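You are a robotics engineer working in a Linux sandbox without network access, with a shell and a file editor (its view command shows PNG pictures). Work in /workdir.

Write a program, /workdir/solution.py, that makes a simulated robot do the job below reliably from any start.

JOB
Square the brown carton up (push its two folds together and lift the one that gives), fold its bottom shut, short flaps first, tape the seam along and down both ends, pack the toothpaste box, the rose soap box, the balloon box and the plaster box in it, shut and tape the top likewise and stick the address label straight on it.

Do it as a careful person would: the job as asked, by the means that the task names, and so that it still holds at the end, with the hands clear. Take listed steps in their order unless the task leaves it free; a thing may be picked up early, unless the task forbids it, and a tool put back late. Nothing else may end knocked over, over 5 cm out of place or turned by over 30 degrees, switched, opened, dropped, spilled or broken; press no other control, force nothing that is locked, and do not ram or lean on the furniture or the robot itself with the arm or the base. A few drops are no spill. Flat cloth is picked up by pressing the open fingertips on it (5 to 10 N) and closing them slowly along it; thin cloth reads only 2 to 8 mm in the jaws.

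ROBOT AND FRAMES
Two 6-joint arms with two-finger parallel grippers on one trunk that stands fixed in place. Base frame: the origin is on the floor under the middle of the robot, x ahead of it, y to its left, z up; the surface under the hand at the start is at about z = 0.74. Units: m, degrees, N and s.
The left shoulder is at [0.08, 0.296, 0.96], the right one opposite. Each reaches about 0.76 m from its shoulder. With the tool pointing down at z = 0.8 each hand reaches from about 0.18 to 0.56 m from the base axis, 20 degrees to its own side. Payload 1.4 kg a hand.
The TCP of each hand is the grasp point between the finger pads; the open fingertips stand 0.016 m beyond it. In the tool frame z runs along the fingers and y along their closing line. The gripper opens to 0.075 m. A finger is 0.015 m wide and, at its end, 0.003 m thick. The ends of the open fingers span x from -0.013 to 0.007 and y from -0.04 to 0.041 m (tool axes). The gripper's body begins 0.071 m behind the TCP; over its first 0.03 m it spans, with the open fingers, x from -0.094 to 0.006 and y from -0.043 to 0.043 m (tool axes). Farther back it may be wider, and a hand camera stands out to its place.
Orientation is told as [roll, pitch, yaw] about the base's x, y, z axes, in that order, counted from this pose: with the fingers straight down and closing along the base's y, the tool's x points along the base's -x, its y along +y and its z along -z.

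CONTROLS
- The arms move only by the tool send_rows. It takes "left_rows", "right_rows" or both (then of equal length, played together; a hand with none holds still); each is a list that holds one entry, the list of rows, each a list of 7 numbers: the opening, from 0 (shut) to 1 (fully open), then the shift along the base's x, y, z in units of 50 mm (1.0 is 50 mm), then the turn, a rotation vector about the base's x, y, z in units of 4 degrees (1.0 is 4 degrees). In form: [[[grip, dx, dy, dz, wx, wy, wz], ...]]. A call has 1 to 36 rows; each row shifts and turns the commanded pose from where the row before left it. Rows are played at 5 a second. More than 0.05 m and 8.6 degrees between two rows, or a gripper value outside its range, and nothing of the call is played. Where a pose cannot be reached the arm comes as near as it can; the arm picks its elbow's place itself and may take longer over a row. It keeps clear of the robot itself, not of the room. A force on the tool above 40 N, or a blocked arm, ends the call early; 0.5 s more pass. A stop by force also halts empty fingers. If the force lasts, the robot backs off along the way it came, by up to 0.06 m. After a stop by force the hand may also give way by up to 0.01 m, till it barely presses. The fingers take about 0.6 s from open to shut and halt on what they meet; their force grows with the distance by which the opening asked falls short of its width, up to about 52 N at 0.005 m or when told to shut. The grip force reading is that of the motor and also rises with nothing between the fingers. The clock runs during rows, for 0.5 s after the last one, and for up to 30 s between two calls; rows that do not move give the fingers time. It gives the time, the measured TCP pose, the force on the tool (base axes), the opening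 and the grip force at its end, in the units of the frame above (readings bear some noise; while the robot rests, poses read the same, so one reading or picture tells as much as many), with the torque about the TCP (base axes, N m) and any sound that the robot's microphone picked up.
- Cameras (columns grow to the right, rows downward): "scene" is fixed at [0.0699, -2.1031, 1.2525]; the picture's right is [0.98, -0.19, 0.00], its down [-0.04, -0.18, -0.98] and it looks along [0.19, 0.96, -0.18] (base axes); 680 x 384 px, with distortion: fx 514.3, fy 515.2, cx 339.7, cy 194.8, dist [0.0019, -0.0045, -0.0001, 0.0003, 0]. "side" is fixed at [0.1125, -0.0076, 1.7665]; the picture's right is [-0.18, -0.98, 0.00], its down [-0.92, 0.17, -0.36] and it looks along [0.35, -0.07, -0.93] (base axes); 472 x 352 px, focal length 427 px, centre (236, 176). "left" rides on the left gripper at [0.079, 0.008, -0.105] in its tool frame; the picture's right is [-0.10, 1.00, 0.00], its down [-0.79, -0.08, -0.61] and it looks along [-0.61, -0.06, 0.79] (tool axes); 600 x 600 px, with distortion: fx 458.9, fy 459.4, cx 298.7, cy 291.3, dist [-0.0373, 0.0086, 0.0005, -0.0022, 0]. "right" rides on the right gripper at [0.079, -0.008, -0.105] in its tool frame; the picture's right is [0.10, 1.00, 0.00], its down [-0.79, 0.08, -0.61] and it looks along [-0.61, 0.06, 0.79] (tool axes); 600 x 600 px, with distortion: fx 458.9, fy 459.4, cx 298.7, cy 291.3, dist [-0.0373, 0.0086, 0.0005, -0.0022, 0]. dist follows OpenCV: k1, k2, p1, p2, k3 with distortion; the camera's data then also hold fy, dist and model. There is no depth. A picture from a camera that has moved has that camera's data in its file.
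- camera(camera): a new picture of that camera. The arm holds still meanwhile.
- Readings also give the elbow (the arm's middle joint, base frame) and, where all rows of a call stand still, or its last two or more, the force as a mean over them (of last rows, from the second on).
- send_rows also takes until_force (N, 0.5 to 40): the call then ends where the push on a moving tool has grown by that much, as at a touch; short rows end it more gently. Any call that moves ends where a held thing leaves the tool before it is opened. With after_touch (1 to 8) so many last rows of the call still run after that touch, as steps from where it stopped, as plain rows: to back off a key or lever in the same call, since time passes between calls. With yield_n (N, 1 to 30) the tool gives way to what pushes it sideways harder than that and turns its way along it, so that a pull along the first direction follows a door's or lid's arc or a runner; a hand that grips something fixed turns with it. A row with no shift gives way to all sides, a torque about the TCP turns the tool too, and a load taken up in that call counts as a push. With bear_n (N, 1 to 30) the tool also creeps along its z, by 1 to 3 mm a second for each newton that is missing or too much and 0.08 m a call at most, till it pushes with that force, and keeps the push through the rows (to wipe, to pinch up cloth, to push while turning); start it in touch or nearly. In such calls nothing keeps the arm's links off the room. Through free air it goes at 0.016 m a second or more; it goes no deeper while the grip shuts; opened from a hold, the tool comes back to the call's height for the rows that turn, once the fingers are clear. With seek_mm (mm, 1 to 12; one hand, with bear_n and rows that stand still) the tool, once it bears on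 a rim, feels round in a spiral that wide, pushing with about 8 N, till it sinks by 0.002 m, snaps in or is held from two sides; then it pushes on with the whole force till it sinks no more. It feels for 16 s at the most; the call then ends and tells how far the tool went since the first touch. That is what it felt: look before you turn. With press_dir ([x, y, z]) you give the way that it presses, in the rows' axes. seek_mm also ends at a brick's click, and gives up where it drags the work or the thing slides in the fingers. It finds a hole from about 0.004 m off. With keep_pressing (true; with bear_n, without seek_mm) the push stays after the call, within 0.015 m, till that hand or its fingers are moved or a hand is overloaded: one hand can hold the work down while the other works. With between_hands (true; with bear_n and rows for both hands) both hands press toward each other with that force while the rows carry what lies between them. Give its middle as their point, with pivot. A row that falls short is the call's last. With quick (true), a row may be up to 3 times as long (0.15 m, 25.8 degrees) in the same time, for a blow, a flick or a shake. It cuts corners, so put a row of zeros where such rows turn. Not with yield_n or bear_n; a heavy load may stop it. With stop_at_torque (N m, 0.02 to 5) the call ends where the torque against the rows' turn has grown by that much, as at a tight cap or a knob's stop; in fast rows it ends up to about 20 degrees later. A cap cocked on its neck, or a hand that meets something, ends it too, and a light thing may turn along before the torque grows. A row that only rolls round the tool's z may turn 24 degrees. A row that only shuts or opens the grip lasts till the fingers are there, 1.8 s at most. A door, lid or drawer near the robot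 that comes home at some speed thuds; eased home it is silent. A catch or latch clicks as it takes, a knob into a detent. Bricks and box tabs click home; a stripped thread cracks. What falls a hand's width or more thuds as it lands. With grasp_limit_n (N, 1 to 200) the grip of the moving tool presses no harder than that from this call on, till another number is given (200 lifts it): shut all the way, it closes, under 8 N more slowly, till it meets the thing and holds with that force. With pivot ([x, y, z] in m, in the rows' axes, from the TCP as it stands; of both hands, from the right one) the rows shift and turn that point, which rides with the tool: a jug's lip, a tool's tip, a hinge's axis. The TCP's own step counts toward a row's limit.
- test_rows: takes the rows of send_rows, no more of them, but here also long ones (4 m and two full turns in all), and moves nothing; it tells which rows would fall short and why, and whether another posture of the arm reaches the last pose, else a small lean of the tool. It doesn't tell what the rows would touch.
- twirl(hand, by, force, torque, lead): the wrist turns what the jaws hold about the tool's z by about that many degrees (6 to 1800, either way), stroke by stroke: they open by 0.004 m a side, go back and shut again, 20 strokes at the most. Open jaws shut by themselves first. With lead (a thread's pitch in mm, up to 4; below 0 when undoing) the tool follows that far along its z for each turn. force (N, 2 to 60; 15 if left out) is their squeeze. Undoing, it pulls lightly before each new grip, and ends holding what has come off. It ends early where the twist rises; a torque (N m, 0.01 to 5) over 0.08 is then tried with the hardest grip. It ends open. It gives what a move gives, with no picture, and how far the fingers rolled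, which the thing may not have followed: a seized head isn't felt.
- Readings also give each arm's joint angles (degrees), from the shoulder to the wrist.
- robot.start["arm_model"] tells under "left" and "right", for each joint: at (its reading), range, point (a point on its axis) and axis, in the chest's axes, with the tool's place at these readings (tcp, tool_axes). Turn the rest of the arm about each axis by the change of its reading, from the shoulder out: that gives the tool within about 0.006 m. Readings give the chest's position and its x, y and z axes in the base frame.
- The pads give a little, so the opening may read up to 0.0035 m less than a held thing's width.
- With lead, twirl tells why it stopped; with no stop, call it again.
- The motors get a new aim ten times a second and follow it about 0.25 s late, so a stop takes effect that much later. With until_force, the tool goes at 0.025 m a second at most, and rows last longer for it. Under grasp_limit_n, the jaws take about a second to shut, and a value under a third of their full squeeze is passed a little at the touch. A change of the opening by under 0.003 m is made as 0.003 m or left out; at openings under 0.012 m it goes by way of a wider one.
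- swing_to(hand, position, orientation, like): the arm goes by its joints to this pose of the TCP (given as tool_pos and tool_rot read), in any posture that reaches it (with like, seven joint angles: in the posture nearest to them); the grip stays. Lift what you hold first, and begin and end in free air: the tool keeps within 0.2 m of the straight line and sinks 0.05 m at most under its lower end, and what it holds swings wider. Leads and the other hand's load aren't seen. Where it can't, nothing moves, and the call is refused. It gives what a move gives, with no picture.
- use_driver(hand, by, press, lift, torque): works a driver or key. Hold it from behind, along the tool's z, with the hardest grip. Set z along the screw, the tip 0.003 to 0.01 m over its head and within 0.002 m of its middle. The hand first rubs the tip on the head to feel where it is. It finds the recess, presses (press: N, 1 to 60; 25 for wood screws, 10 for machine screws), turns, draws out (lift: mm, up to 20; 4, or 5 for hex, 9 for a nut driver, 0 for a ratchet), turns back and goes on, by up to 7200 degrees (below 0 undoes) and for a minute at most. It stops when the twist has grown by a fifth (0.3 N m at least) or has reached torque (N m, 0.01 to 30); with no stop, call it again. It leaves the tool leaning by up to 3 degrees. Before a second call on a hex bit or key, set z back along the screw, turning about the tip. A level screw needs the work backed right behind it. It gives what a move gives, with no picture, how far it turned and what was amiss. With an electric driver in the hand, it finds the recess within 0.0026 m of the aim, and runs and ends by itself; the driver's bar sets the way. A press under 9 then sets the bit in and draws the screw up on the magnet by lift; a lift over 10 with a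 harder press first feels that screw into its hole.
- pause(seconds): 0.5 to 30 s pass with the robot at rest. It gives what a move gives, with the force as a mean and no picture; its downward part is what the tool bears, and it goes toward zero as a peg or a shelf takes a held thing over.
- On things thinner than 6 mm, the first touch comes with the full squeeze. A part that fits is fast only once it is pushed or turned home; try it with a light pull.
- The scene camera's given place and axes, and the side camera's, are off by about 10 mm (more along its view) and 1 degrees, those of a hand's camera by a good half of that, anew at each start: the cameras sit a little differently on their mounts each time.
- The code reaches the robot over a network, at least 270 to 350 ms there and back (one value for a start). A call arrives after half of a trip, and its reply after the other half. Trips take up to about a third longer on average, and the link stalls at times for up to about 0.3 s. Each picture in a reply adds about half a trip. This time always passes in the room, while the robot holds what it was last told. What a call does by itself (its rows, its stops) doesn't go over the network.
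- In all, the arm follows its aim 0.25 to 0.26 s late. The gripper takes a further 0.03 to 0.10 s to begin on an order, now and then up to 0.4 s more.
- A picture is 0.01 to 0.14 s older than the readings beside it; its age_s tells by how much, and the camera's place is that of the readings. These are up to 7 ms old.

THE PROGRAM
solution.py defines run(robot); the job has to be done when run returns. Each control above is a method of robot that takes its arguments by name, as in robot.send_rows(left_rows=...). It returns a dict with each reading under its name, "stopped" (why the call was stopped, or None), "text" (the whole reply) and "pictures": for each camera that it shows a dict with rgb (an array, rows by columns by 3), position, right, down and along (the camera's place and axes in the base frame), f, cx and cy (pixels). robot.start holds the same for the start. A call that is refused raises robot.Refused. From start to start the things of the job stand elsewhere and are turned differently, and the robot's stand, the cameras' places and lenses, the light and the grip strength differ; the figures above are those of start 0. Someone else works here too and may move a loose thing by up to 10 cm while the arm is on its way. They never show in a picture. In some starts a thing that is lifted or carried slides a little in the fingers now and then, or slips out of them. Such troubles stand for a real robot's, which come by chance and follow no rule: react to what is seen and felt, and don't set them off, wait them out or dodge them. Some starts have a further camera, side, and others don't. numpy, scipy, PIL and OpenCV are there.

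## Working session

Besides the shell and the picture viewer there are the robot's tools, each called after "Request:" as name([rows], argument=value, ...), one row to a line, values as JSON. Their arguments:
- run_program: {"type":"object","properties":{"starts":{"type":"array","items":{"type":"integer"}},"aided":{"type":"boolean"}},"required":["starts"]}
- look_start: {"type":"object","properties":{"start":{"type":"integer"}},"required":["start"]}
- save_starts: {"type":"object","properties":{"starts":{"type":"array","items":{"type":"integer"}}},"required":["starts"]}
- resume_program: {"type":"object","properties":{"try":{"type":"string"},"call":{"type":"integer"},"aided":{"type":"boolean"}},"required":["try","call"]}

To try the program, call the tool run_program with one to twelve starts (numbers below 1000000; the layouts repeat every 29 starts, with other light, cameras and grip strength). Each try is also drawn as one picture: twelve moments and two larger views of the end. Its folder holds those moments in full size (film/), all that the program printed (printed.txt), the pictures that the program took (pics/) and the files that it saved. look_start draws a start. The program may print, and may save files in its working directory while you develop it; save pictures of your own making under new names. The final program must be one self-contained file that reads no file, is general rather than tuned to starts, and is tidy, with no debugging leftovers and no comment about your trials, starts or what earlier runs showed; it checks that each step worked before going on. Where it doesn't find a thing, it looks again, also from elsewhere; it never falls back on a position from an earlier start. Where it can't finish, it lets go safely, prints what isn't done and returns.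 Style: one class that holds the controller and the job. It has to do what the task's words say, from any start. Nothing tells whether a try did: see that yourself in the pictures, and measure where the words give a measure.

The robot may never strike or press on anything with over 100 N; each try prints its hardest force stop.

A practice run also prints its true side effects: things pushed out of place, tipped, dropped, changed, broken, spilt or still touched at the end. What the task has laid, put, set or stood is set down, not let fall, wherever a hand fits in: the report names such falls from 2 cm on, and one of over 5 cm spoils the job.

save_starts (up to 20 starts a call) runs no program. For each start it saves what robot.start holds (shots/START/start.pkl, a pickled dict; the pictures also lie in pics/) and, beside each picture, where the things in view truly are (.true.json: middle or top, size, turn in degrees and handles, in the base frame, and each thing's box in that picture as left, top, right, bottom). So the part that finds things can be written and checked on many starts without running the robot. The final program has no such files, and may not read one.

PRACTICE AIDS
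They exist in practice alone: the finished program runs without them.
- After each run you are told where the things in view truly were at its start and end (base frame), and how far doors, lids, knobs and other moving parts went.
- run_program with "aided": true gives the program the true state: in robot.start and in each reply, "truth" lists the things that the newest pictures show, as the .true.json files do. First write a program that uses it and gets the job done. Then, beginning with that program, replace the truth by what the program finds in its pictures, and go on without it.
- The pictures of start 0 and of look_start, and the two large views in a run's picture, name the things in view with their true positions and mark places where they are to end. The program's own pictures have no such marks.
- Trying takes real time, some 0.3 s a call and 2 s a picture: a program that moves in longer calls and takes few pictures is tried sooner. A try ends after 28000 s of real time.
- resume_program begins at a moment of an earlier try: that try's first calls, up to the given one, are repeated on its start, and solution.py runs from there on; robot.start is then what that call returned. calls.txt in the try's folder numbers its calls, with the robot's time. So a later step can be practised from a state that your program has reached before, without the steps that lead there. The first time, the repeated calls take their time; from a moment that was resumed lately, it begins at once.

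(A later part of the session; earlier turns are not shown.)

```bash
cd /workdir && cat src/p2*.py
```

```text
class Packer:
    def __init__(self, robot):
        self.robot, self.reading = robot, robot.start
        self.random = np.random.default_rng(0)
        self.errors, self.offsets = np.zeros(34), {h: np.zeros(6) for h in HANDS}
        self.bases, self.mounts = {h: np.eye(4) for h in HANDS}, {h: np.eye(4) for h in HANDS}
        self.held = {h: None for h in HANDS}
        self.opening = {h: min(1.0, self.width(h) / JAW) for h in HANDS}
        self.aim, self.sent, self.lens = {}, {}, {}
        self.places, self.sizes = {}, {name: size for name, (_, size) in BOXES.items()}
        self.carton = SimpleNamespace(lying=True, shear=87.7, upper=np.zeros(4), lower=np.zeros(4))
        self.table = SimpleNamespace(near=0.15, far=0.8, right=-0.75, left=0.75)
        self.furniture = [block(pose((0, 0, 0.8)), (0.3, 0.8, 0.18)), block(pose((0, 0, 1.2)), (0.16, 0.12, 0.8))]
        self.gun_home = self.parking = None
        self.squaring = self.bench = self.taping = self.landing = self.packing = self.finishing = None
        self.packed, self.labelled = {}, False
        for h in HANDS:
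            self.rebase(h)

    # ---------------------------------------------------------------- kinematics

    def joints(self, h, T):
        """The joint angles for a tool pose; the elbow's is less than 14 where the pose is too far away."""
        T = inverse(self.bases[h]) @ T
        side, x, z = HANDS[h], T[:3, 0], T[:3, 2]
        wrist = T[:3, 3] - 0.1664 * z - 0.044 * x - SHOULDERS[h]
        out = level(bearing(wrist))
        pitch = wrap(bearing((z[2], z @ out)) - 90) + 90
        r, up = wrist @ out - 0.02 - 0.074 * sin(pitch), wrist[2] - 0.074 * cos(pitch)
        bend = np.degrees(np.arccos(np.clip((r * r + up * up - 0.264 ** 2 - 0.2522 ** 2) / (2 * 0.264 * 0.2522), -1, 1)))
        shoulder = bearing((up, r)) - bearing((0.264 + 0.2522 * cos(bend), 0.2522 * sin(bend)))
        x0 = cos(pitch) * out - sin(pitch) * Z
        return np.array([-side * bearing(out), shoulder, bend + 13.76, pitch - shoulder - bend - 13.76,
                         90 + side * np.degrees(np.arcsin(np.clip(z @ cross(Z, out), -1, 1))),
                         -side * bearing((x @ x0, z @ cross(x0, x)))])

    @staticmethod
    def nominal(h, q):
        """Tool pose, points on the six joint axes and those axes, for joint angles q, as the robot reckons them."""
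        side, out = HANDS[h], level(-HANDS[h] * q[0])
        across, link = cross(Z, out), lambda a: sin(a) * out + cos(a) * Z
        shoulder = SHOULDERS[h] + 0.02 * out
        elbow = shoulder + 0.264 * link(q[1])
        forearm = elbow + 0.2522 * link(q[1] + q[2] - 13.76)
        ahead, x0 = link(q[1] + q[2] + q[3]), link(q[1] + q[2] + q[3] + 90)
        wrist = forearm + 0.074 * ahead
        z = sin(q[4]) * ahead - side * cos(q[4]) * across
        x = cos(q[5]) * x0 - side * sin(q[5]) * cross(z, x0)
        return (pose(wrist + 0.1664 * z + 0.044 * x, np.column_stack([x, cross(z, x), z])),
                np.array([SHOULDERS[h], shoulder, elbow, forearm, wrist, wrist]),
                np.array([-side * Z, across, across, across, -side * x0, -side * z]))

    def chain(self, h, q):
        """The same for the arm as it is truly mounted."""
        (T, points, axes), B = self.nominal(h, q), self.bases[h]
        return B @ T, apply(B, points), axes @ B[:3, :3].T

    def limits(self, h):
        low, high = JOINT_RANGE.T + self.offsets[h]
        return np.maximum(low, (-999, -999, 26, -999, -999, -999)), high

    def margin(self, h, *poses):
        """The least distance of any joint from its limits in these poses; negative where one is out of reach."""
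        (low, high), q = self.limits(h), np.array([self.joints(h, T) for T in poses])
        return min((q - low).min(), (high - q).min())

    def reachable(self, h, T):
        """The joint angles for T, or for the nearest pose that the arm can take; the place counts most."""
        q, (low, high) = self.joints(h, T), self.limits(h)
        if min((q - low).min(), (high - q).min()) >= 1.5:
            return q

        def miss(angles):
            shift, spin = step(self.chain(h, angles)[0], T)
            return np.r_[1500 * shift, spin]
        return least_squares(miss, np.clip(q, low + 1.6, high - 1.6), bounds=(low + 1.5, high - 1.5), max_nfev=25).x

    def weights(self, h, q):
        """The torques that the arm's own weight and that of its load put on the joints."""
        T, points, axes = self.chain(h, q)
        torque = lambda at, weight: cross(axes, at - points)[:, 2] * -weight
        own = torque(apply(T, (-0.035, 0, -0.11)), 7.8)
        for k, weight in ((1, 14.7), (2, 9.8), (3, 3.9)):
            own += torque((points[k] + points[k + 1]) / 2, weight) * (np.arange(6) <= k)
        held = self.held[h]
        return own, torque(apply(T @ held.pose, (0.02, 0, 0)), held.weight) if held else np.zeros(6)

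    def motors(self, h):
        return np.delete(self.reading[h + '_joint angles'], 2)

    def tool(self, h):
        """Where the tool truly is: the motors' readings, corrected for their offsets and for the sag of the links."""
        q = self.motors(h) + self.offsets[h]
        return self.chain(h, q + LINK_SAG * sum(self.weights(h, q)))[0]

    def command(self, h, T):
        """The pose to ask of the robot for the tool to come to rest at T."""
        q = self.reachable(h, T)
        own, load = self.weights(h, q)
        q = q - self.offsets[h] - LINK_SAG * (own + load) - np.degrees(load / MOTOR_STIFFNESS)
        return self.nominal(h, np.clip(q, *(JOINT_RANGE + (0.5, -0.5)).T))[0]

    def pushing(self, h, K, T, force=(0, 0, 0), at=TIP * Z):
        """The aim under which the soft arm rests at T while it pushes with this force, both given in the frame K."""
        q = self.reachable(h, K @ T)
        T, points, axes = self.chain(h, q)
        torques = cross(axes, apply(T, at) - points) @ K[:3, :3] @ force
        return self.chain(h, q + np.degrees(torques / MOTOR_STIFFNESS))[0]

    def body(self, h, q, opening=None):
        """Balls (x, y, z, radius) that fill the fingers (the first ten), the hand, the arm and the camera (the last five)."""
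        finger = FINGER_BALLS + (0, JAW / 2 * (self.opening[h] if opening is None else opening), 0, 0)
        T, (_, shoulder, elbow, forearm, wrist, _), axes = self.chain(h, q)
        knee = elbow + 0.06 * cross(unit(forearm - elbow), axes[1])
        return np.vstack([moved(T, np.stack([finger, finger * (1, -1, 1, 1)], 1).reshape(-1, 4)), moved(T, PALM_BALLS),
                          balls_at([wrist + 0.06 * HANDS[h] * axes[4], forearm, elbow], (0.036, 0.04, 0.048)),
                          balls_at(np.linspace(knee, forearm, 7)[1:-1], 0.032),
                          balls_at(np.linspace(shoulder, elbow, 6)[1:-1], 0.042), moved(T, CAMERA_BALLS)])

    def bulk(self, h, q=None, opening=None):
        """The balls of an arm and of what it holds, by default as it stands."""
        q = self.joints(h, self.tool(h)) if q is None else q
        balls, held = self.body(h, q, opening), self.held[h]
        return np.vstack([balls, moved(self.chain(h, q)[0] @ held.pose, held.balls)]) if held else balls

    @staticmethod
    def elbow_room(h, balls):
        """How much nearer a hand may come to its own upper arm and shoulder."""
        arm = np.vstack([balls[30:34], balls_at([SHOULDERS[h], SHOULDERS[h] - 0.05 * Z], 0.05)])
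        return gap(np.vstack([balls[:23], balls[34:]]), arm) - 0.018

    # ---------------------------------------------------------------- motion

    @staticmethod
    def other(h):
        return 'left' if h == 'right' else 'right'

    def fingertip(self, h):
        return apply(self.tool(h), TIP * Z)

    def force(self, h):
        return np.array(self.reading[h + '_force'])

    def width(self, h):
        return self.reading[h + '_gripper_width']

    def rebase(self, h):
        """Takes the place where a free hand has come to rest for its aim."""
        self.aim[h] = self.tool(h)
        self.sent[h] = self.command(h, self.aim[h])

    def play(self, paths, **options):
        """Sends lists of (aim, opening), one list a hand. Returns False where they end at a touch that was asked for."""
        sent, rows = {h: self.sent[h] for h in paths}, []
        for goals in zip(*paths.values()):
            ends = {h: self.command(h, T) for h, (T, _) in zip(paths, goals)}
            steps = {h: step(sent[h], ends[h]) for h in paths}
            n = int(max(max(length(shift) / 0.049, length(spin) / 8.5) for shift, spin in steps.values())) + 1
            rows += n * [{h: [float(v) for v in (opening, *(steps[h][0] / n / 0.05), *(steps[h][1] / n / 4))]
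                          for h, (_, opening) in zip(paths, goals)}]
            sent = ends
        for first in range(0, len(rows), 36):
            self.reading = self.robot.send_rows(**{h + '_rows': [[row[h] for row in rows[first:first + 36]]] for h in paths},
                                                **options)
            stopped = self.reading['stopped']
            if stopped or 'out of reach' in self.reading['text']:
                for h in HANDS if stopped else paths:
                    self.aim[h], self.sent[h] = self.tool(h), self.nominal(h, self.motors(h))[0]
                self.opening.update({h: rows[first][h][0] for h in paths})
                if stopped and 'as much as was asked' in stopped:
                    return False
                raise RuntimeError(stopped or 'an arm cannot get there')
        for h, path in paths.items():
            (self.aim[h], self.opening[h]), self.sent[h] = path[-1], sent[h]
        return True

    def move(self, left=None, right=None, speed=0.03, spin=7, **options):
        """Moves along straight lines, by at most `speed` and `spin` a row.

        A hand's goal is a pose, a (pose, opening), or a list of such, which the hands pass together.
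        """
        goals = {h: g if isinstance(g, list) else [g] for h, g in zip(HANDS, (left, right)) if g is not None}
        paths = {h: [(self.aim[h], self.opening[h])] for h in goals}
        for i in range(max(map(len, goals.values()))):
            leg = {}
            for h, way in goals.items():
                goal, (start, opening) = way[min(i, len(way) - 1)], paths[h][-1]
                leg[h] = (start, *goal) if isinstance(goal, tuple) else (start, goal, opening)
            n = int(max(length(d) / limit for A, B, _ in leg.values() for d, limit in zip(step(A, B), (speed, spin))) + 0.999) or 1
            for h, (A, B, opening) in leg.items():
                paths[h] += [(blend(A, B, k / n), opening) for k in range(1, n + 1)]
        return self.play({h: path[1:] for h, path in paths.items()}, **options)

    def go(self, h, goal, **options):
        return self.move(**{h: goal}, **options)

    def wait(self, seconds):
        self.reading = self.robot.pause(seconds=seconds)

    def set_jaws(self, h, opening, **options):
        self.play({h: [(self.aim[h], opening)] * 2}, **options)

    def grip(self, h, width, force):
        """Shuts the jaws. Returns whether there is something of about this width between them."""
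        self.set_jaws(h, 0, grasp_limit_n=force)
        return max(0.45 * width, 0.85 * width - 0.003) < self.width(h) < max(1.05 * width + 0.004, 0.015)

    def feel(self, h, T, force):
        """Moves toward T till something stops the hand. Returns how far from T that is."""
        for _ in range(5):
            before = self.fingertip(h)
            if self.go(h, T, speed=0.004, until_force=force) or length(self.fingertip(h) - before) < 0.002:
                break
        return length(step(self.tool(h), T)[0])

    def roominess(self, h, blocks, opening=None):
        """A function of an arm's joint angles: how far it then is from the blocks and from the other arm."""
        others = self.bulk(self.other(h))

        def room(q):
            balls = self.bulk(h, q, opening)
            return min(clearance(balls, blocks), gap(balls, others) - 0.035, (balls[:, 2] - balls[:, 3]).min() - TABLE,
                       2 * self.elbow_room(h, balls))
        return room

    def route(self, h, start, goal, room, slack):
        """Joint angles that lead from start to goal through free air, or None. Near its ends the way may be tighter."""
        ends, (low, high) = [(q, room(q) - slack) for q in (start, goal)], self.limits(h)
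        span = lambda a, b: length((a - b) * (1, 1, 0.8, 0.5, 0.5, 0.25))
        free = lambda q: room(q) >= min(0.025, *(had + 0.001 * span(q, end) for end, had in ends))
        clear = lambda a, b: all(map(free, self.random.permutation(np.linspace(a, b, int(span(a, b) / 2) + 3)[1:-1])))
        if clear(start, goal):
            return [start, goal]
        trees, found = ([[start]], [[goal]]), []
        for attempt in range(900):
            q = start + (goal - start) * self.random.uniform(-0.1, 1.1) + self.random.normal(0, 8 + attempt / 12, 6)
            q = np.clip(q, low + 4, high - 4)
            if free(q):
                ways = [next((way + [q] for way in sorted(tree, key=lambda way: span(way[-1], q))[:3] if clear(way[-1], q)), None)
                        for tree in trees]
                if all(ways):
                    found.append(ways[0] + ways[1][-2::-1])
                for tree, way in zip(trees, ways):
                    tree += [way] if way else []
            if found and attempt + 20 * len(found) > 70:
                return min(found, key=lambda way: sum(map(span, way, way[1:])))

    def travel(self, h, T, opening=None, blocks=None):
        """Takes a hand to a pose round whatever is in its way."""
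        opening = self.opening[h] if opening is None else opening
        blocks = self.obstacles() if blocks is None else blocks
        start, goal = self.reachable(h, self.aim[h]), self.reachable(h, T)
        room = self.roominess(h, blocks, max(opening, self.opening[h]))
        way = self.route(h, start, goal, room, 0.002) or self.route(h, start, goal, room, 0.014)
        if way is None:
            raise RuntimeError(f'no free way for the {h} hand')
        path, pace = [], 0.7 if self.held[h] else 1
        for a, b in zip(way, way[1:]):
            poses = [self.chain(h, q)[0] for q in np.linspace(a, b, 11)]
            n = max(length(d) / limit for A, B in zip(poses, poses[1:]) for d, limit in zip(step(A, B), (0.0044, 0.8)))
            path += [(self.chain(h, q)[0], opening) for q in [*np.linspace(a, b, int(n / pace) + 2)[1:], b]]
        self.play({h: path})

    def retire(self, *hands):
        for h in hands:
            if not close_to(self.aim[h], self.chain(h, REST)[0], 0.02, 5):
                self.travel(h, self.chain(h, REST)[0])

    def bring(self, **goals):
        """Takes hands to their (pose, opening) while neither is at work; one that has no goal, or is in the way, retires first."""
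        for h, (T, opening) in goals.items():
            if len(goals) == 1 or gap(self.bulk(h, self.reachable(h, T), opening), self.bulk(self.other(h))) < 0.05:
                self.retire(self.other(h))
        for h, (T, opening) in goals.items():
            self.travel(h, T, opening)

    def ease(self, h, poses, blocks, opening=None):
        """How well an arm can take these poses: its least room, or its joints' least margin at a millimetre a degree."""
        least = self.margin(h, *poses) / 1000
        for T in poses:
            if least > -0.03:
                balls = self.body(h, self.joints(h, T), opening)
                least = min(least, clearance(balls, blocks), (balls[4:, 2] - balls[4:, 3]).min() - TABLE, self.elbow_room(h, balls))
        return least
```

```bash
cd /workdir && cat src/p3.py src/p4.py
```

```text
    # ---------------------------------------------------------------- the things

    def carton_frame(self, T=None, form=None):
        """The frame in the middle of the carton's walls."""
        T, form = self.places['carton'] if T is None else T, form or self.carton
        if form.lying:
            return T @ pose((0.0035 + 0.085 * cos(form.shear)) * Z) @ turn(Y, -90)
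        return T @ pose((0.0525 if form.lower.any() else 0.136) * Z)

    def parts(self, name, T=None, form=None):
        """The (colour, blocks) of a thing that stands on the table at T."""
        T, form = self.places[name] if T is None else T, form or self.carton
        if name == 'carton':
            parts = {'brown': carton_blocks(self.carton_frame(T, form), form.shear, form.upper, form.lower)}
        elif name == 'label':
            parts = {'white': [block(T, LABEL, FEEDER_TOP * Z)], 'black': [block(T, (0.118, 0.12, 0.074), (0.0265, 0, 0.037))]}
        elif name == 'tape gun':
            parts = {'orange': disc(T, 0.0533, 0.051, ROLL),
                     'blue': [block(T, (0.128, 0.019, 0.03), HANDLE)] + disc(T, 0.0367, 0.002, ROLL + 0.0245 * Z)}
        else:
            parts = {BOXES[name][0]: [block(T, self.sizes[name], self.sizes[name][2] / 2 * Z)]}
        return [(colour, np.array(blocks)) for colour, blocks in parts.items()]

    def solid(self, name, T=None, form=None):
        """All blocks of a thing, with the gun's nose, whose colours are of no use."""
        T = self.places[name] if T is None else T
        nose = [block(T @ pose((0.112, -0.024, 0.029)) @ turn(Z, -38), (0.1, 0.036, 0.056))] if name == 'tape gun' else []
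        return np.array([B for _, blocks in self.parts(name, T, form) for B in blocks] + nose)

    def obstacles(self, *skipped):
        return np.concatenate([self.furniture] + [self.solid(name) for name in self.places if name not in skipped])

    # ---------------------------------------------------------------- seeing

    def snap(self, h):
        """A new picture from a hand's camera."""
        view = develop(self.robot.camera(camera=h)['pictures'][h])
        read = pose(self.reading[h + '_tool_pos'],
                    Rotation.from_euler('xyz', self.reading[h + '_tool_rot'], degrees=True).as_matrix() * (-1, 1, -1))
        if h not in self.lens:
            self.lens[h] = SimpleNamespace(mount=inverse(read) @ view.camera, f=view.f, centre=view.centre, dist=view.dist)
        view.hand, view.tool = h, self.tool(h)
        view.angles = self.joints(h, view.tool) - self.offsets[h]
        view.camera = view.tool @ self.lens[h].mount @ self.mounts[h]
        balls = np.vstack([self.body(k, self.joints(k, self.tool(k)))[:-5 if k == h else None] for k in HANDS])
        arms = covered(view, np.array([block(pose(ball[:3], view.tool[:3, :3]), 3 * [2 * ball[3] + 0.008]) for ball in balls]))
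        view.masks.update(robot=view.masks['dark'] & arms, black=view.masks['dark'] & ~arms)
        return view

    def search(self, views, name, form, places):
        """That of the places (x, y, yaw) at which the views show a thing best."""
        x, y, c, s, scores = places[:, :1], places[:, 1:2], cos(places[:, 2:]), sin(places[:, 2:]), []
        for colour, blocks in self.parts(name, pose(TABLE * Z), form):
            a, b, z = self.random.permutation(spots(blocks, 0.04, 0.8))[:60 if name == 'carton' else 24].T
            chunks = np.array_split(np.stack([x + c * a - s * b, y + s * a + c * b, z + 0 * x], -1), len(places) // 9000 + 1)
            scores.append(sum(np.concatenate([evidence(view, colour, chunk).mean(1) for chunk in chunks]) for view in views))
        return places[np.argmax(np.min(scores, 0) + 0.3 * np.sum(scores, 0))]

    def guess(self, views, name, near=None, form=None):
        """The rough place of a thing: anywhere on the table, or near a place."""
        if near is None:
            table, yaws = self.table, {'carton': range(-60, 61, 15), 'label': range(-45, 46, 15), 'tape gun': range(0, 360, 20)}
            places = grid(np.arange(table.near, table.far, 0.02), np.arange(table.right, table.left, 0.02),
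                          yaws.get(name, range(-90, 90, 30)))
        else:
            shifts = np.arange(-0.12, 0.121, 0.015)
            places = (*near[:2, 3], bearing(near[:, 0])) + grid(shifts, shifts, range(-30, 31, 10))
        shifts = np.arange(-0.016, 0.017, 0.004)
        places = self.search(views, name, form, places) + grid(shifts, shifts, range(-18, 19, 3))
        return on_table(*self.search(views, name, form, places))

    def calibrate(self, views, names, radii):
        """Fits the offsets of the joints, the mounts of arms and cameras and the places of things to the views."""
        def unpack(x):
            arms, things = list(zip(HANDS, x[:34].reshape(2, 17))), zip(names, x[34:].reshape(-1, 3))
            return ({h: a[:6] for h, a in arms}, {h: pose(a[6:9], spun(a[9:12])) for h, a in arms},
                    {h: pose(a[12:15]) @ turn(X, a[15], SHOULDERS[h]) @ turn(Y, a[16], SHOULDERS[h]) for h, a in arms},
                    {name: self.places[name] @ pose((*t[:2], 0)) @ turn(Z, t[2]) for name, t in things})

        def model(x):
            offsets, mounts, bases, places = unpack(x)
            return ([bases[v.hand] @ self.nominal(v.hand, v.angles + offsets[v.hand])[0] @ self.lens[v.hand].mount @ mounts[v.hand]
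                     for v in views], [(colour, places[name] @ blocks) for name in names for colour, blocks in shapes[name]])
        shapes = {name: self.parts(name, np.eye(4)) for name in names}
        x, doubt, agreeing = fit(views, model, 2 * ARM_ERRORS + len(names) * [0.05, 0.05, 15], radii, self.errors)
        for view, camera in zip(views, model(x)[0]):
            view.camera = camera
        self.errors, (self.offsets, self.mounts, self.bases, places) = x[:34], unpack(x)
        self.places.update(places)
        return doubt, agreeing

    def likeness(self, views, name, T=None, form=None):
        """How well a thing explains the views: the share of the spots in and around its outline that are as they should be."""
        shape, colours = self.solid(name, T, form), [colour for colour, _ in self.parts(name, T, form)]
        others, right, wrong = swollen(self.obstacles(name)[2:], 0.01), 0, 0
        table = self.table
        top = np.array([block(on_table(table.near + 0.35, (table.left + table.right) / 2, 0), (0.7, table.left - table.right, 0.001))])
        for view in views:
            meets = lambda blocks, rays=RAYS: hidden(rays, inverse(view.camera) @ blocks)
            rays = RAYS[meets(swollen(shape, 0.04))]
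            if len(rays):
                shows = lambda colour: sample(view.masks[colour], project(view, rays)[None])[0] > 0.5
                own, inside = np.any([shows(colour) for colour in colours], 0), meets(shape, rays)
                outside = meets(top, rays) & ~meets(np.concatenate([swollen(shape, 0.002), others]), rays)
                right += (own & inside).sum()
                wrong += (shows('green') & inside).sum() + (own & ~shows('white') & outside).sum()
        return (right + 3) / (right + wrong + 3)

    def refine(self, views, name, T, form):
        """Fits a thing near T to the views. Returns how many matches agree (none unless it is sure), its place and its form."""
        def unpack(x):
            shaped = changed(form, shear=form.shear + x[3], upper=form.upper + x[4:]) if len(x) > 3 else form
            return T @ pose((*x[:2], 0)) @ turn(Z, x[2]), shaped
        cameras, spread = np.array([view.camera for view in views]), [0.02, 0.02, 10]
        if name == 'carton' and form.shear < 80:
            spread += [8] + 4 * [0.1 if form.upper.min() > 80 else 8]
        x, doubt, agreeing = fit(views, lambda x: (cameras, self.parts(name, *unpack(x))), spread, (24, 16, 10, 6, 4, 3))
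        share = self.likeness(views, name, *unpack(x))
        self.note(name, unpack(x)[0], doubt, agreeing, share)
        sure = agreeing >= 15 and doubt[:2].max() < 0.002 and doubt[2] < 2.5 and share > (0.94 if name == 'carton' else 0.7)
        return agreeing * sure, *unpack(x)

    def note(self, *a):
        pass

    def in_sight(self, h, q, points, others):
        """The share of the points that a hand's camera shows at joint angles q, past the balls of the arms."""
        lens = self.lens[h]
        camera = self.chain(h, q)[0] @ lens.mount
        balls = moved(inverse(camera), np.vstack([self.bulk(h, q, 1 if not self.held[h] else None), others]))
        balls = balls[balls[:, 2] > 0.03]
        rays = apply(inverse(camera), points)
        along = np.clip(rays @ balls[:, :3].T / length(rays)[:, None] ** 2, 0, 1)
        free = (length(along[..., None] * rays[:, None] - balls[:, :3]) > 1.1 * balls[:, 3]).all(1)
        return (free & (np.abs(project(lens, rays) - lens.centre) < 0.95 * lens.centre).all(1)).mean()

    def look(self, h, points, earlier=(), slope=(35, 85), toward=(0, 360)):
        """Takes a hand to where it sees the points, from another side than the earlier views, and takes a picture."""
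        middle, size = points.mean(0), length(points - points.mean(0)).max()
        points, now, others = self.random.permutation(points)[:40], self.joints(h, self.aim[h]), self.bulk(self.other(h))
        room, ranked = self.roominess(h, self.obstacles(), 1), []
        for _ in range(4000):
            around, down, roll, nod, far = self.random.uniform(*zip(toward, slope, (0, 360), (0, 22), (0.17 + size, 0.3 + 1.4 * size)))
            sight = cos(down) * level(around) - sin(down) * Z
            T = aimed(middle - far * sight, sight, x=level(roll)) @ turn(X, -nod) @ inverse(self.lens[h].mount)
            if self.margin(h, T) > 6 and room(q := self.joints(h, T)) > 0.03:
                alike = max([0] + [sight @ unit(middle - view.camera[:3, 3]) - 0.6 for view in earlier])
                ranked.append((self.in_sight(h, q, points, others) - alike - 0.5 * far - 0.001 * length(q - now), T))
                if len(ranked) == 60:
                    break
        if ranked:
            self.travel(h, max(ranked, key=lambda entry: entry[0])[1], None if self.held[h] else 1)
        return self.snap(h)

    def find(self, name, *hands, least=1):
        """Looks for a thing, first where it was, then from other sides and all over the table."""
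        views = []
        for attempt in range(6):
            h, last = hands[attempt % len(hands)], self.places.get(name)
            if last is not None and attempt < least + 2:
                views.append(self.look(h, spots(self.solid(name), 0.04, 1 + 0.5 * (attempt >= least)), views))
            else:
                x, y = self.random.uniform((0.35, 0.1), (0.55, 0.45)) * (1, HANDS[h])
                views.append(self.look(h, spots([block(on_table(x, y, 0), (0.3, 0.3, 0.01))], 0.06), views))
            forms = [self.carton] + (self.other_forms() if name == 'carton' and attempt >= least else [])
            if len(views) >= least and any(self.spot(views[-3:], name, last is None or attempt >= least + 2, form) for form in forms):
                return self.places[name]
        raise RuntimeError(f'the {name} is not to be seen')

    def spot(self, views, name, anywhere=False, form=None):
        """Whether the views show a thing surely, near its last place or anywhere; notes where."""
        form = form or self.carton
        if name in BOXES and 'tape gun' in self.places:
            views = [without(view, self.solid('tape gun')) for view in views]
        found = (0,) if anywhere else self.refine(views, name, self.places[name], form)
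        if not found[0] or name in BOXES:
            T = self.guess(views, name, None if anywhere else self.places[name], form)
            found = max([found] + [self.refine(views, name, T @ turn(Z, a), form) for a in range(0, 180 if name in BOXES else 1, 45)],
                        key=lambda entry: entry[0])
        if found[0]:
            _, T, self.carton = found
            self.places[name] = T @ turn(Z, 180 * (name in BOXES and T[:, 0] @ self.places.get(name, T)[:, 0] < 0))
        return found[0] > 0

    def other_forms(self):
        """What else may have become of the carton."""
        form = self.carton
        if not form.lower.any() and form.upper.max() < 25:
            return [changed(form, lying=lying, shear=shear, upper=np.zeros(4))
                    for lying, shear in ((True, 0), (False, 0), (True, 87.7), (True, 25), (True, 45), (True, 65))]
        return [changed(form, upper=np.array([far, short, near, short], float))
                for short in (85, 60, 0) for far, near in ((53, 53), (0, 0), (30, 0), (25, 25), (90, 90))]

    def still_there(self, views, name, distance=0.012):
        """Whether the views agree with the place where a thing was last found."""
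        share, expected, form = self.likeness(views, name), self.places[name], self.carton
        agreeing, T, _ = self.refine(views, name, expected, form)
        self.note('confirm', name, share, agreeing, step(expected, T))
        return close_to(expected, T, distance, 6) if agreeing else share > (0.9 if name == 'carton' else 0.7)

    def confirm(self, name, *hands):
        """Makes sure, from where the hands stand, that a thing has not been moved since it was found."""
        if not self.still_there([self.snap(h) for h in hands], name):
            raise RuntimeError(f'the {name} has been moved')

    def gauge(self, h, view, shape):
        """Finds how a thing with these (colour, blocks) sits in a hand."""
        held, tool = self.held[h], self.tool(h)
        seated = lambda x: pose(x[:3], spun(x[3:])) @ held.pose
        x, doubt, agreeing = fit([view], lambda x: (view.camera[None], [(colour, tool @ seated(x) @ blocks) for colour, blocks in shape]),
                                 (0.008, 0.003, 0.006, 1.5, 5, 1.5), (40, 20, 10, 5, 3))
        self.note('gauge', x, doubt, agreeing)
        if agreeing >= 15:
            held.pose = seated(x)

    def chart(self, views):
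        """Finds the table's edges and what stands along its back."""
        xs, ys = np.arange(0.12, 1.0, 0.01), np.arange(-0.9, 0.9, 0.01)
        grid = np.stack(np.broadcast_arrays(xs[:, None], ys, TABLE), -1)
        seen = lambda colour: sum(sample(v.masks[colour], project(v, apply(inverse(v.camera), grid))) for v in views)
        green, white = seen('green'), seen('white')
        top = cv2.morphologyEx(np.uint8((green > 0.9) & (green > 0.5 * white)), cv2.MORPH_OPEN, np.ones((5, 5)))
        rows, columns = np.nonzero(top.sum(1) > 15)[0], np.nonzero(top.sum(0) > 12)[0]
        if not len(rows) or not len(columns):
            raise RuntimeError('the table is not to be seen')
        standing = cv2.morphologyEx(np.uint8((white > 0.9) & (green < 0.5)), cv2.MORPH_OPEN, np.ones((3, 3)))
        feet = []
        for band in np.array_split(np.arange(columns[0], columns[-1]), 13):
            behind = [x for x, row in zip(xs, standing[:, band]) if row.any() and x > xs[rows[0]] + 0.3]
            if 'label' in self.places and np.abs(ys[band] - self.places['label'][1, 3]).min() < 0.1:
                behind = [x for x in behind if x > self.places['label'][0, 3] + 0.1]
            feet.append((min(behind + [0.95]), ys[band].mean(), 0.01 * len(band) + 0.01))
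        self.table = SimpleNamespace(near=xs[rows[0]], far=min(0.8, max(x for x, _, _ in feet)), right=ys[columns[0]], left=ys[columns[-1]])
        return [block(pose((x, y, TABLE)) @ turn(Y, 15), (0.2, width, 0.29), (0.1, 0, 0.145)) for x, y, width in feet]

    def survey(self):
        """Overlooks the table, learns the errors of arms and cameras from that, and finds all things."""
        unknown = np.array(self.furniture + [block(on_table(0.5, 0, 0), (0.8, 1.8, 0.1), 0.05 * Z),
                                             block(on_table(0.6, 0, 0) @ turn(Y, 20), (0.3, 1.0, 0.3), (0.15, 0, 0.15))])
        views, hands = [], sorted(HANDS, key=lambda h: HANDS[h] * self.aim[h][1, 3])
        for q, h in itertools.product(SURVEY, hands):
            self.travel(h, self.chain(h, np.array(q, float))[0], 1, unknown)
            views.append(self.snap(h))
        self.places['carton'] = self.guess(views, 'carton')
        self.calibrate(views, ['carton'], (60, 40, 25, 15, 8))
        self.chart(views)
        self.places.update({name: self.guess(views, name) for name in ('tape gun', 'label')})
        self.calibrate(views, list(self.places), (20, 12, 8))
        names = ['tape gun', 'label', *BOXES]
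        for name in names:
            if not self.spot(views, name, anywhere=True):
                self.places.pop(name, None)
        doubt, agreeing = self.calibrate(views, list(self.places), (6, 4, 3))
        self.note('calibration', doubt, agreeing)
        if agreeing < 300:
            raise RuntimeError('the flat carton is not to be seen')
        self.furniture += self.chart(views)
        for h in HANDS:
            self.rebase(h)
        for name in names:
            if name not in self.places:
                self.find(name, *sorted(HANDS, reverse=name in ('tape gun', 'plaster box')), least=2)
        self.views = views


    # ---------------------------------------------------------------- taking and putting

    def take(self, name, plan, width, force, weight):
        """Grips a thing and lifts it. plan() gives the hand, its pose in the thing's frame and its opening."""
        for _ in range(6):
            h, H, opening = plan()
            expected = self.places[name]
            self.bring(**{h: (raised(expected @ H, 0.06), opening)})
            view = self.snap(h)
            if not (self.spot([view], name) if name in BOXES else self.still_there([view], name)):
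                self.find(name, h, self.other(h))
            elif close_to(expected, self.places[name], 0.012, 8):
                T, balls = self.places[name] @ H, balls_at(spots(self.solid(name, np.eye(4)), 0.03, 0.9), 0.004)
                self.go(h, raised(T, 0.04))
                if self.feel(h, T, 10) < 0.008 and self.grip(h, width, force):
                    self.held[h] = SimpleNamespace(name=name, pose=inverse(self.tool(h)) @ self.places.pop(name),
                                                   width=self.width(h), weight=weight, balls=balls, origin=T @ inverse(H))
                    self.go(h, raised(T, 0.06), speed=0.015)
                    self.check_hold(h)
                    return h
                self.set_jaws(h, opening)
                self.go(h, raised(T, 0.06))
        raise RuntimeError(f'the {name} cannot be gripped')

    def holds(self, h):
        return self.held[h] is not None and self.width(h) > 0.6 * self.held[h].width

    def check_hold(self, h):
        if not self.holds(h):
            raise RuntimeError(f'the {self.held[h].name} has slipped out')

    def put(self, h, T, above=0.06, into=None):
        """Sets what a hand holds down at T, coming straight from above, and lets go of it."""
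        held = self.held[h]
        goal = T @ inverse(held.pose)
        self.bring(**{h: (raised(goal, above), 0)})
        self.check_hold(h)
        if into:
            self.confirm(into, h)
        way = [raised(goal, z) for z in np.linspace(above, 0.02, 5)]
        self.go(h, way[1:], speed=0.015)
        trim = pose(step(self.tool(h), raised(goal, 0.02))[0] * (0.7, 0.7, 1))
        self.feel(h, trim @ raised(goal, -0.002), 5)
        self.places[held.name], self.held[h] = T, None
        self.set_jaws(h, min(1.0, (held.width + 0.011) / JAW))
        self.go(h, way[::-1], speed=0.02)

    def box_grips(self, name):
        """Poses of a hand across a box's width, in the box's frame, upright ones first."""
        tip = max(0.007, self.sizes[name][2] - 0.019) * Z
        return [turn(Z, way) @ pose(tip + off * X) @ turn(Y, lean) @ tip_at((0, 0, 0), -Z, x=X)
                for lean in sorted(range(-30, 46, 5), key=abs) for off in (0, -0.018, 0.018) for way in (0, 180)]

    def box_opening(self, name):
        return min(1.0, (self.sizes[name][1] + 0.022) / JAW)

    def pick_ease(self, h, name, H, opening, T=None):
        T = (self.places[name] if T is None else T) @ H
        return self.ease(h, [T, raised(T, 0.05)], self.obstacles(name), opening)

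    def take_box(self, name, plan):
        return self.take(name, plan, self.sizes[name][1], 9, 0.5)

    @staticmethod
    def gun_grip(kind):
        """The hand on the gun's handle: for 'carrying' with its camera behind, for 'taping' turned the other way round."""
        tip = (-0.052, HANDLE[1], 0.006)
        return tip_at(tip, -Z, x=X) if kind == 'taping' else tip_at(tip, sin(30) * X - cos(30) * Z, x=-X)

    def take_gun(self, kind):
        """Takes the gun; where it lies the wrong way round for that grip, it is first turned with the other one."""
        ease = {k: self.pick_ease('right', 'tape gun', self.gun_grip(k), 0.65) for k in ('carrying', 'taping')}
        best = max(ease, key=ease.get)
        if ease[kind] < 0.001 and best != kind:
            self.take_gun(best)
            self.put('right', self.parking)
        self.find('tape gun', 'right', 'left')
        self.take('tape gun', lambda: ('right', self.gun_grip(kind), 0.65), 0.022, 200, 4.7)

    # ---------------------------------------------------------------- making room

    def choose_places(self):
        """Chooses where the carton is to lie for squaring, and where to stand for each later step."""
        near, fixed = self.table.near, self.obstacles('carton', 'tape gun', *BOXES)
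        self.gun_home, self.bench = self.places['tape gun'], on_table(max(0.455, near + 0.105), -0.11, -2)
        self.taping = on_table(self.bench[0, 3] + 0.005, -0.12, 5)
        self.packing = on_table(max(0.4, near + 0.075), -0.03, 0)

        def for_squaring(T):
            hands = self.squaring_hands(T)
            return min(0.02, clearance(balls_at(spots(self.solid('carton', T), 0.05), 0), fixed),
                       *(self.ease(h, poses, fixed, 0) for h, poses in hands.items())) - 0.05 * abs(T[0, 3] - 0.45) - 0.02 * abs(T[1, 3] + 0.05)
        self.squaring = max((on_table(x, y, 0) for x, y in grid(max(0.41, near + 0.09) + np.arange(0, 0.05, 0.02),
                                                                np.arange(-0.15, 0, 0.02))), key=for_squaring)
        self.landing = max((self.packing @ on_table(*place) @ pose(-TABLE * Z) for place in
                            grid((0, 0.02, 0.04), (0, -0.03, -0.06), (0, 5, 10, 15, 20))),
                           key=lambda T: min(0.015, *(self.ease(h, poses, fixed, 1) for h, poses in self.landing_hands(T).items()))
                           - 0.0001 * bearing(T[:, 0]) - 0.02 * length(T[:3, 3] - self.packing[:3, 3]))
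        shut = SimpleNamespace(lying=False, shear=0, upper=np.full(4, 90), lower=np.full(4, 90))
        gun = np.vstack([balls_at(spots(self.solid('tape gun'), 0.03), 0),
                         self.body('right', self.reachable('right', self.gun_home @ self.gun_grip('carrying')), 0.65)])
        self.finishing = max((pose((x, y, 0)) @ self.taping for y, x in grid((0, 0.04, 0.08, 0.12), (0, -0.03))),
                             key=lambda T: min(0.035, clearance(gun, self.parts('carton', T, shut)[0][1])))

    def reserved(self):
        """Balls that fill the room which the carton and the hands will need close to the table."""
        flat = [blend(self.places['carton'], self.squaring, k) for k in (0, 0.5, 1)]
        floors = [block(T, (0.27, 0.41, 0.002)) for T in flat] + [block(self.squaring, (0.27, 0.26, 0.002), -0.05 * Y)]
        floors += [block(T, (0.2, 0.27, 0.002)) for T in (self.bench, self.taping, self.packing, self.landing, self.finishing)]
        arms = [self.body(h, self.reachable(h, T), 0.9 * (k == 1 and h == 'left'))
                for k, hands in enumerate((self.squaring_hands(self.squaring), self.landing_hands(self.landing)))
                for h, poses in hands.items() for T in poses]
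        balls = np.vstack([balls_at(spots(floors, 0.03) + 0.01 * Z, 0), *arms])
        return balls[balls[:, 2] - balls[:, 3] < TABLE + 0.09]

    def support(self, points):
        """How far the points stay from the table's edges."""
        table = self.table
        return min((points[:, 0] - table.near).min(), (points[:, 1] - table.right).min(), (table.left - points[:, 1]).min())

    def free_places(self, name, places, balls, blocks):
        """The places for a thing, with the room that it has there, best first."""
        shape = self.solid(name, np.eye(4))
        points = spots(shape, 0.04)
        feet = points[points[:, 0] > -0.01] if name == 'tape gun' else 0.8 * points
        for T in (on_table(*place) for place in places):
            room = self.support(apply(T, feet)) + 0.005
            if room > 0 and (room := min(room, clearance(balls, T @ shape))) > 0:
                yield min(room, clearance(balls_at(apply(T, points), 0), blocks)), T

    def make_room(self):
        """Moves the gun and any box that is in the way of the work aside."""
        if self.bench is None:
            self.choose_places()
        reserved, fixed = self.reserved(), self.obstacles('carton', 'tape gun', *BOXES)
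        grips = [self.gun_grip(kind) for kind in ('carrying', 'taping')]
        places = [place for place in grid(np.arange(0.3, 0.66, 0.02), np.arange(-0.62, -0.3, 0.02), range(40, 111, 10))
                  if self.margin('right', *(raised(on_table(*place) @ H, z) for H in grips for z in (0, 0.05))) > 3]
        rated = [(min(room, 0.03, 1.5 * self.ease('right', [T @ H for H in grips], fixed, 0.65)), T)
                 for room, T in self.free_places('tape gun', places, reserved, fixed)]
        if not rated:
            raise RuntimeError('there is no room to lay the tape gun aside')
        self.parking = max(rated, key=lambda entry: entry[0])[1]
        hands = [self.body('right', self.reachable('right', T), 0.65) for T in (self.parking @ grips[0], self.parking @ grips[1])]
        reserved = np.vstack([reserved, *hands, balls_at(spots(self.solid('tape gun', self.parking), 0.03), 0.005)])
        for name in BOXES:
            if clearance(reserved, self.solid(name)) < 0.01:
                self.stow(name, reserved)
        if not close_to(self.places['tape gun'], self.parking, 0.02, 8):
            self.take_gun('carrying')
            self.put('right', self.parking)

    def stow(self, name, reserved):
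        """Sets a box down outside the reserved room, where it is easily taken again."""
        chosen = SimpleNamespace()

        def plan():
            start, opening, others = self.places[name], self.box_opening(name), self.obstacles(name)
            h = 'right' if name == 'plaster box' else 'left'
            grips = sorted(self.box_grips(name), key=lambda H: -min(0.008, self.pick_ease(h, name, H, opening)))[:6]
            places = grid(np.arange(0.25, 0.7, 0.025), HANDS[h] * np.arange(0.1, 0.65, 0.025), range(0, 180, 30))
            options = sorted(((min(room, 0.03) - 0.02 * length(T[:3, 3] - start[:3, 3]), T)
                              for room, T in self.free_places(name, places, reserved, others) if room > 0.008), key=lambda e: -e[0])
            rated = [(min(0.012, self.ease(h, [T @ H, raised(T @ H, 0.05)], others, opening)) + 0.3 * room - 0.0003 * rank, H, T)
                     for room, P in options[:200] for T in (P, P @ turn(Z, 180)) for rank, H in enumerate(grips)]
            if not rated:
                raise RuntimeError(f'there is no room to set the {name} aside')
            _, H, chosen.place = max(rated, key=lambda entry: entry[0])
            return h, H, opening
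        self.put(self.take_box(name, plan), chosen.place)
```

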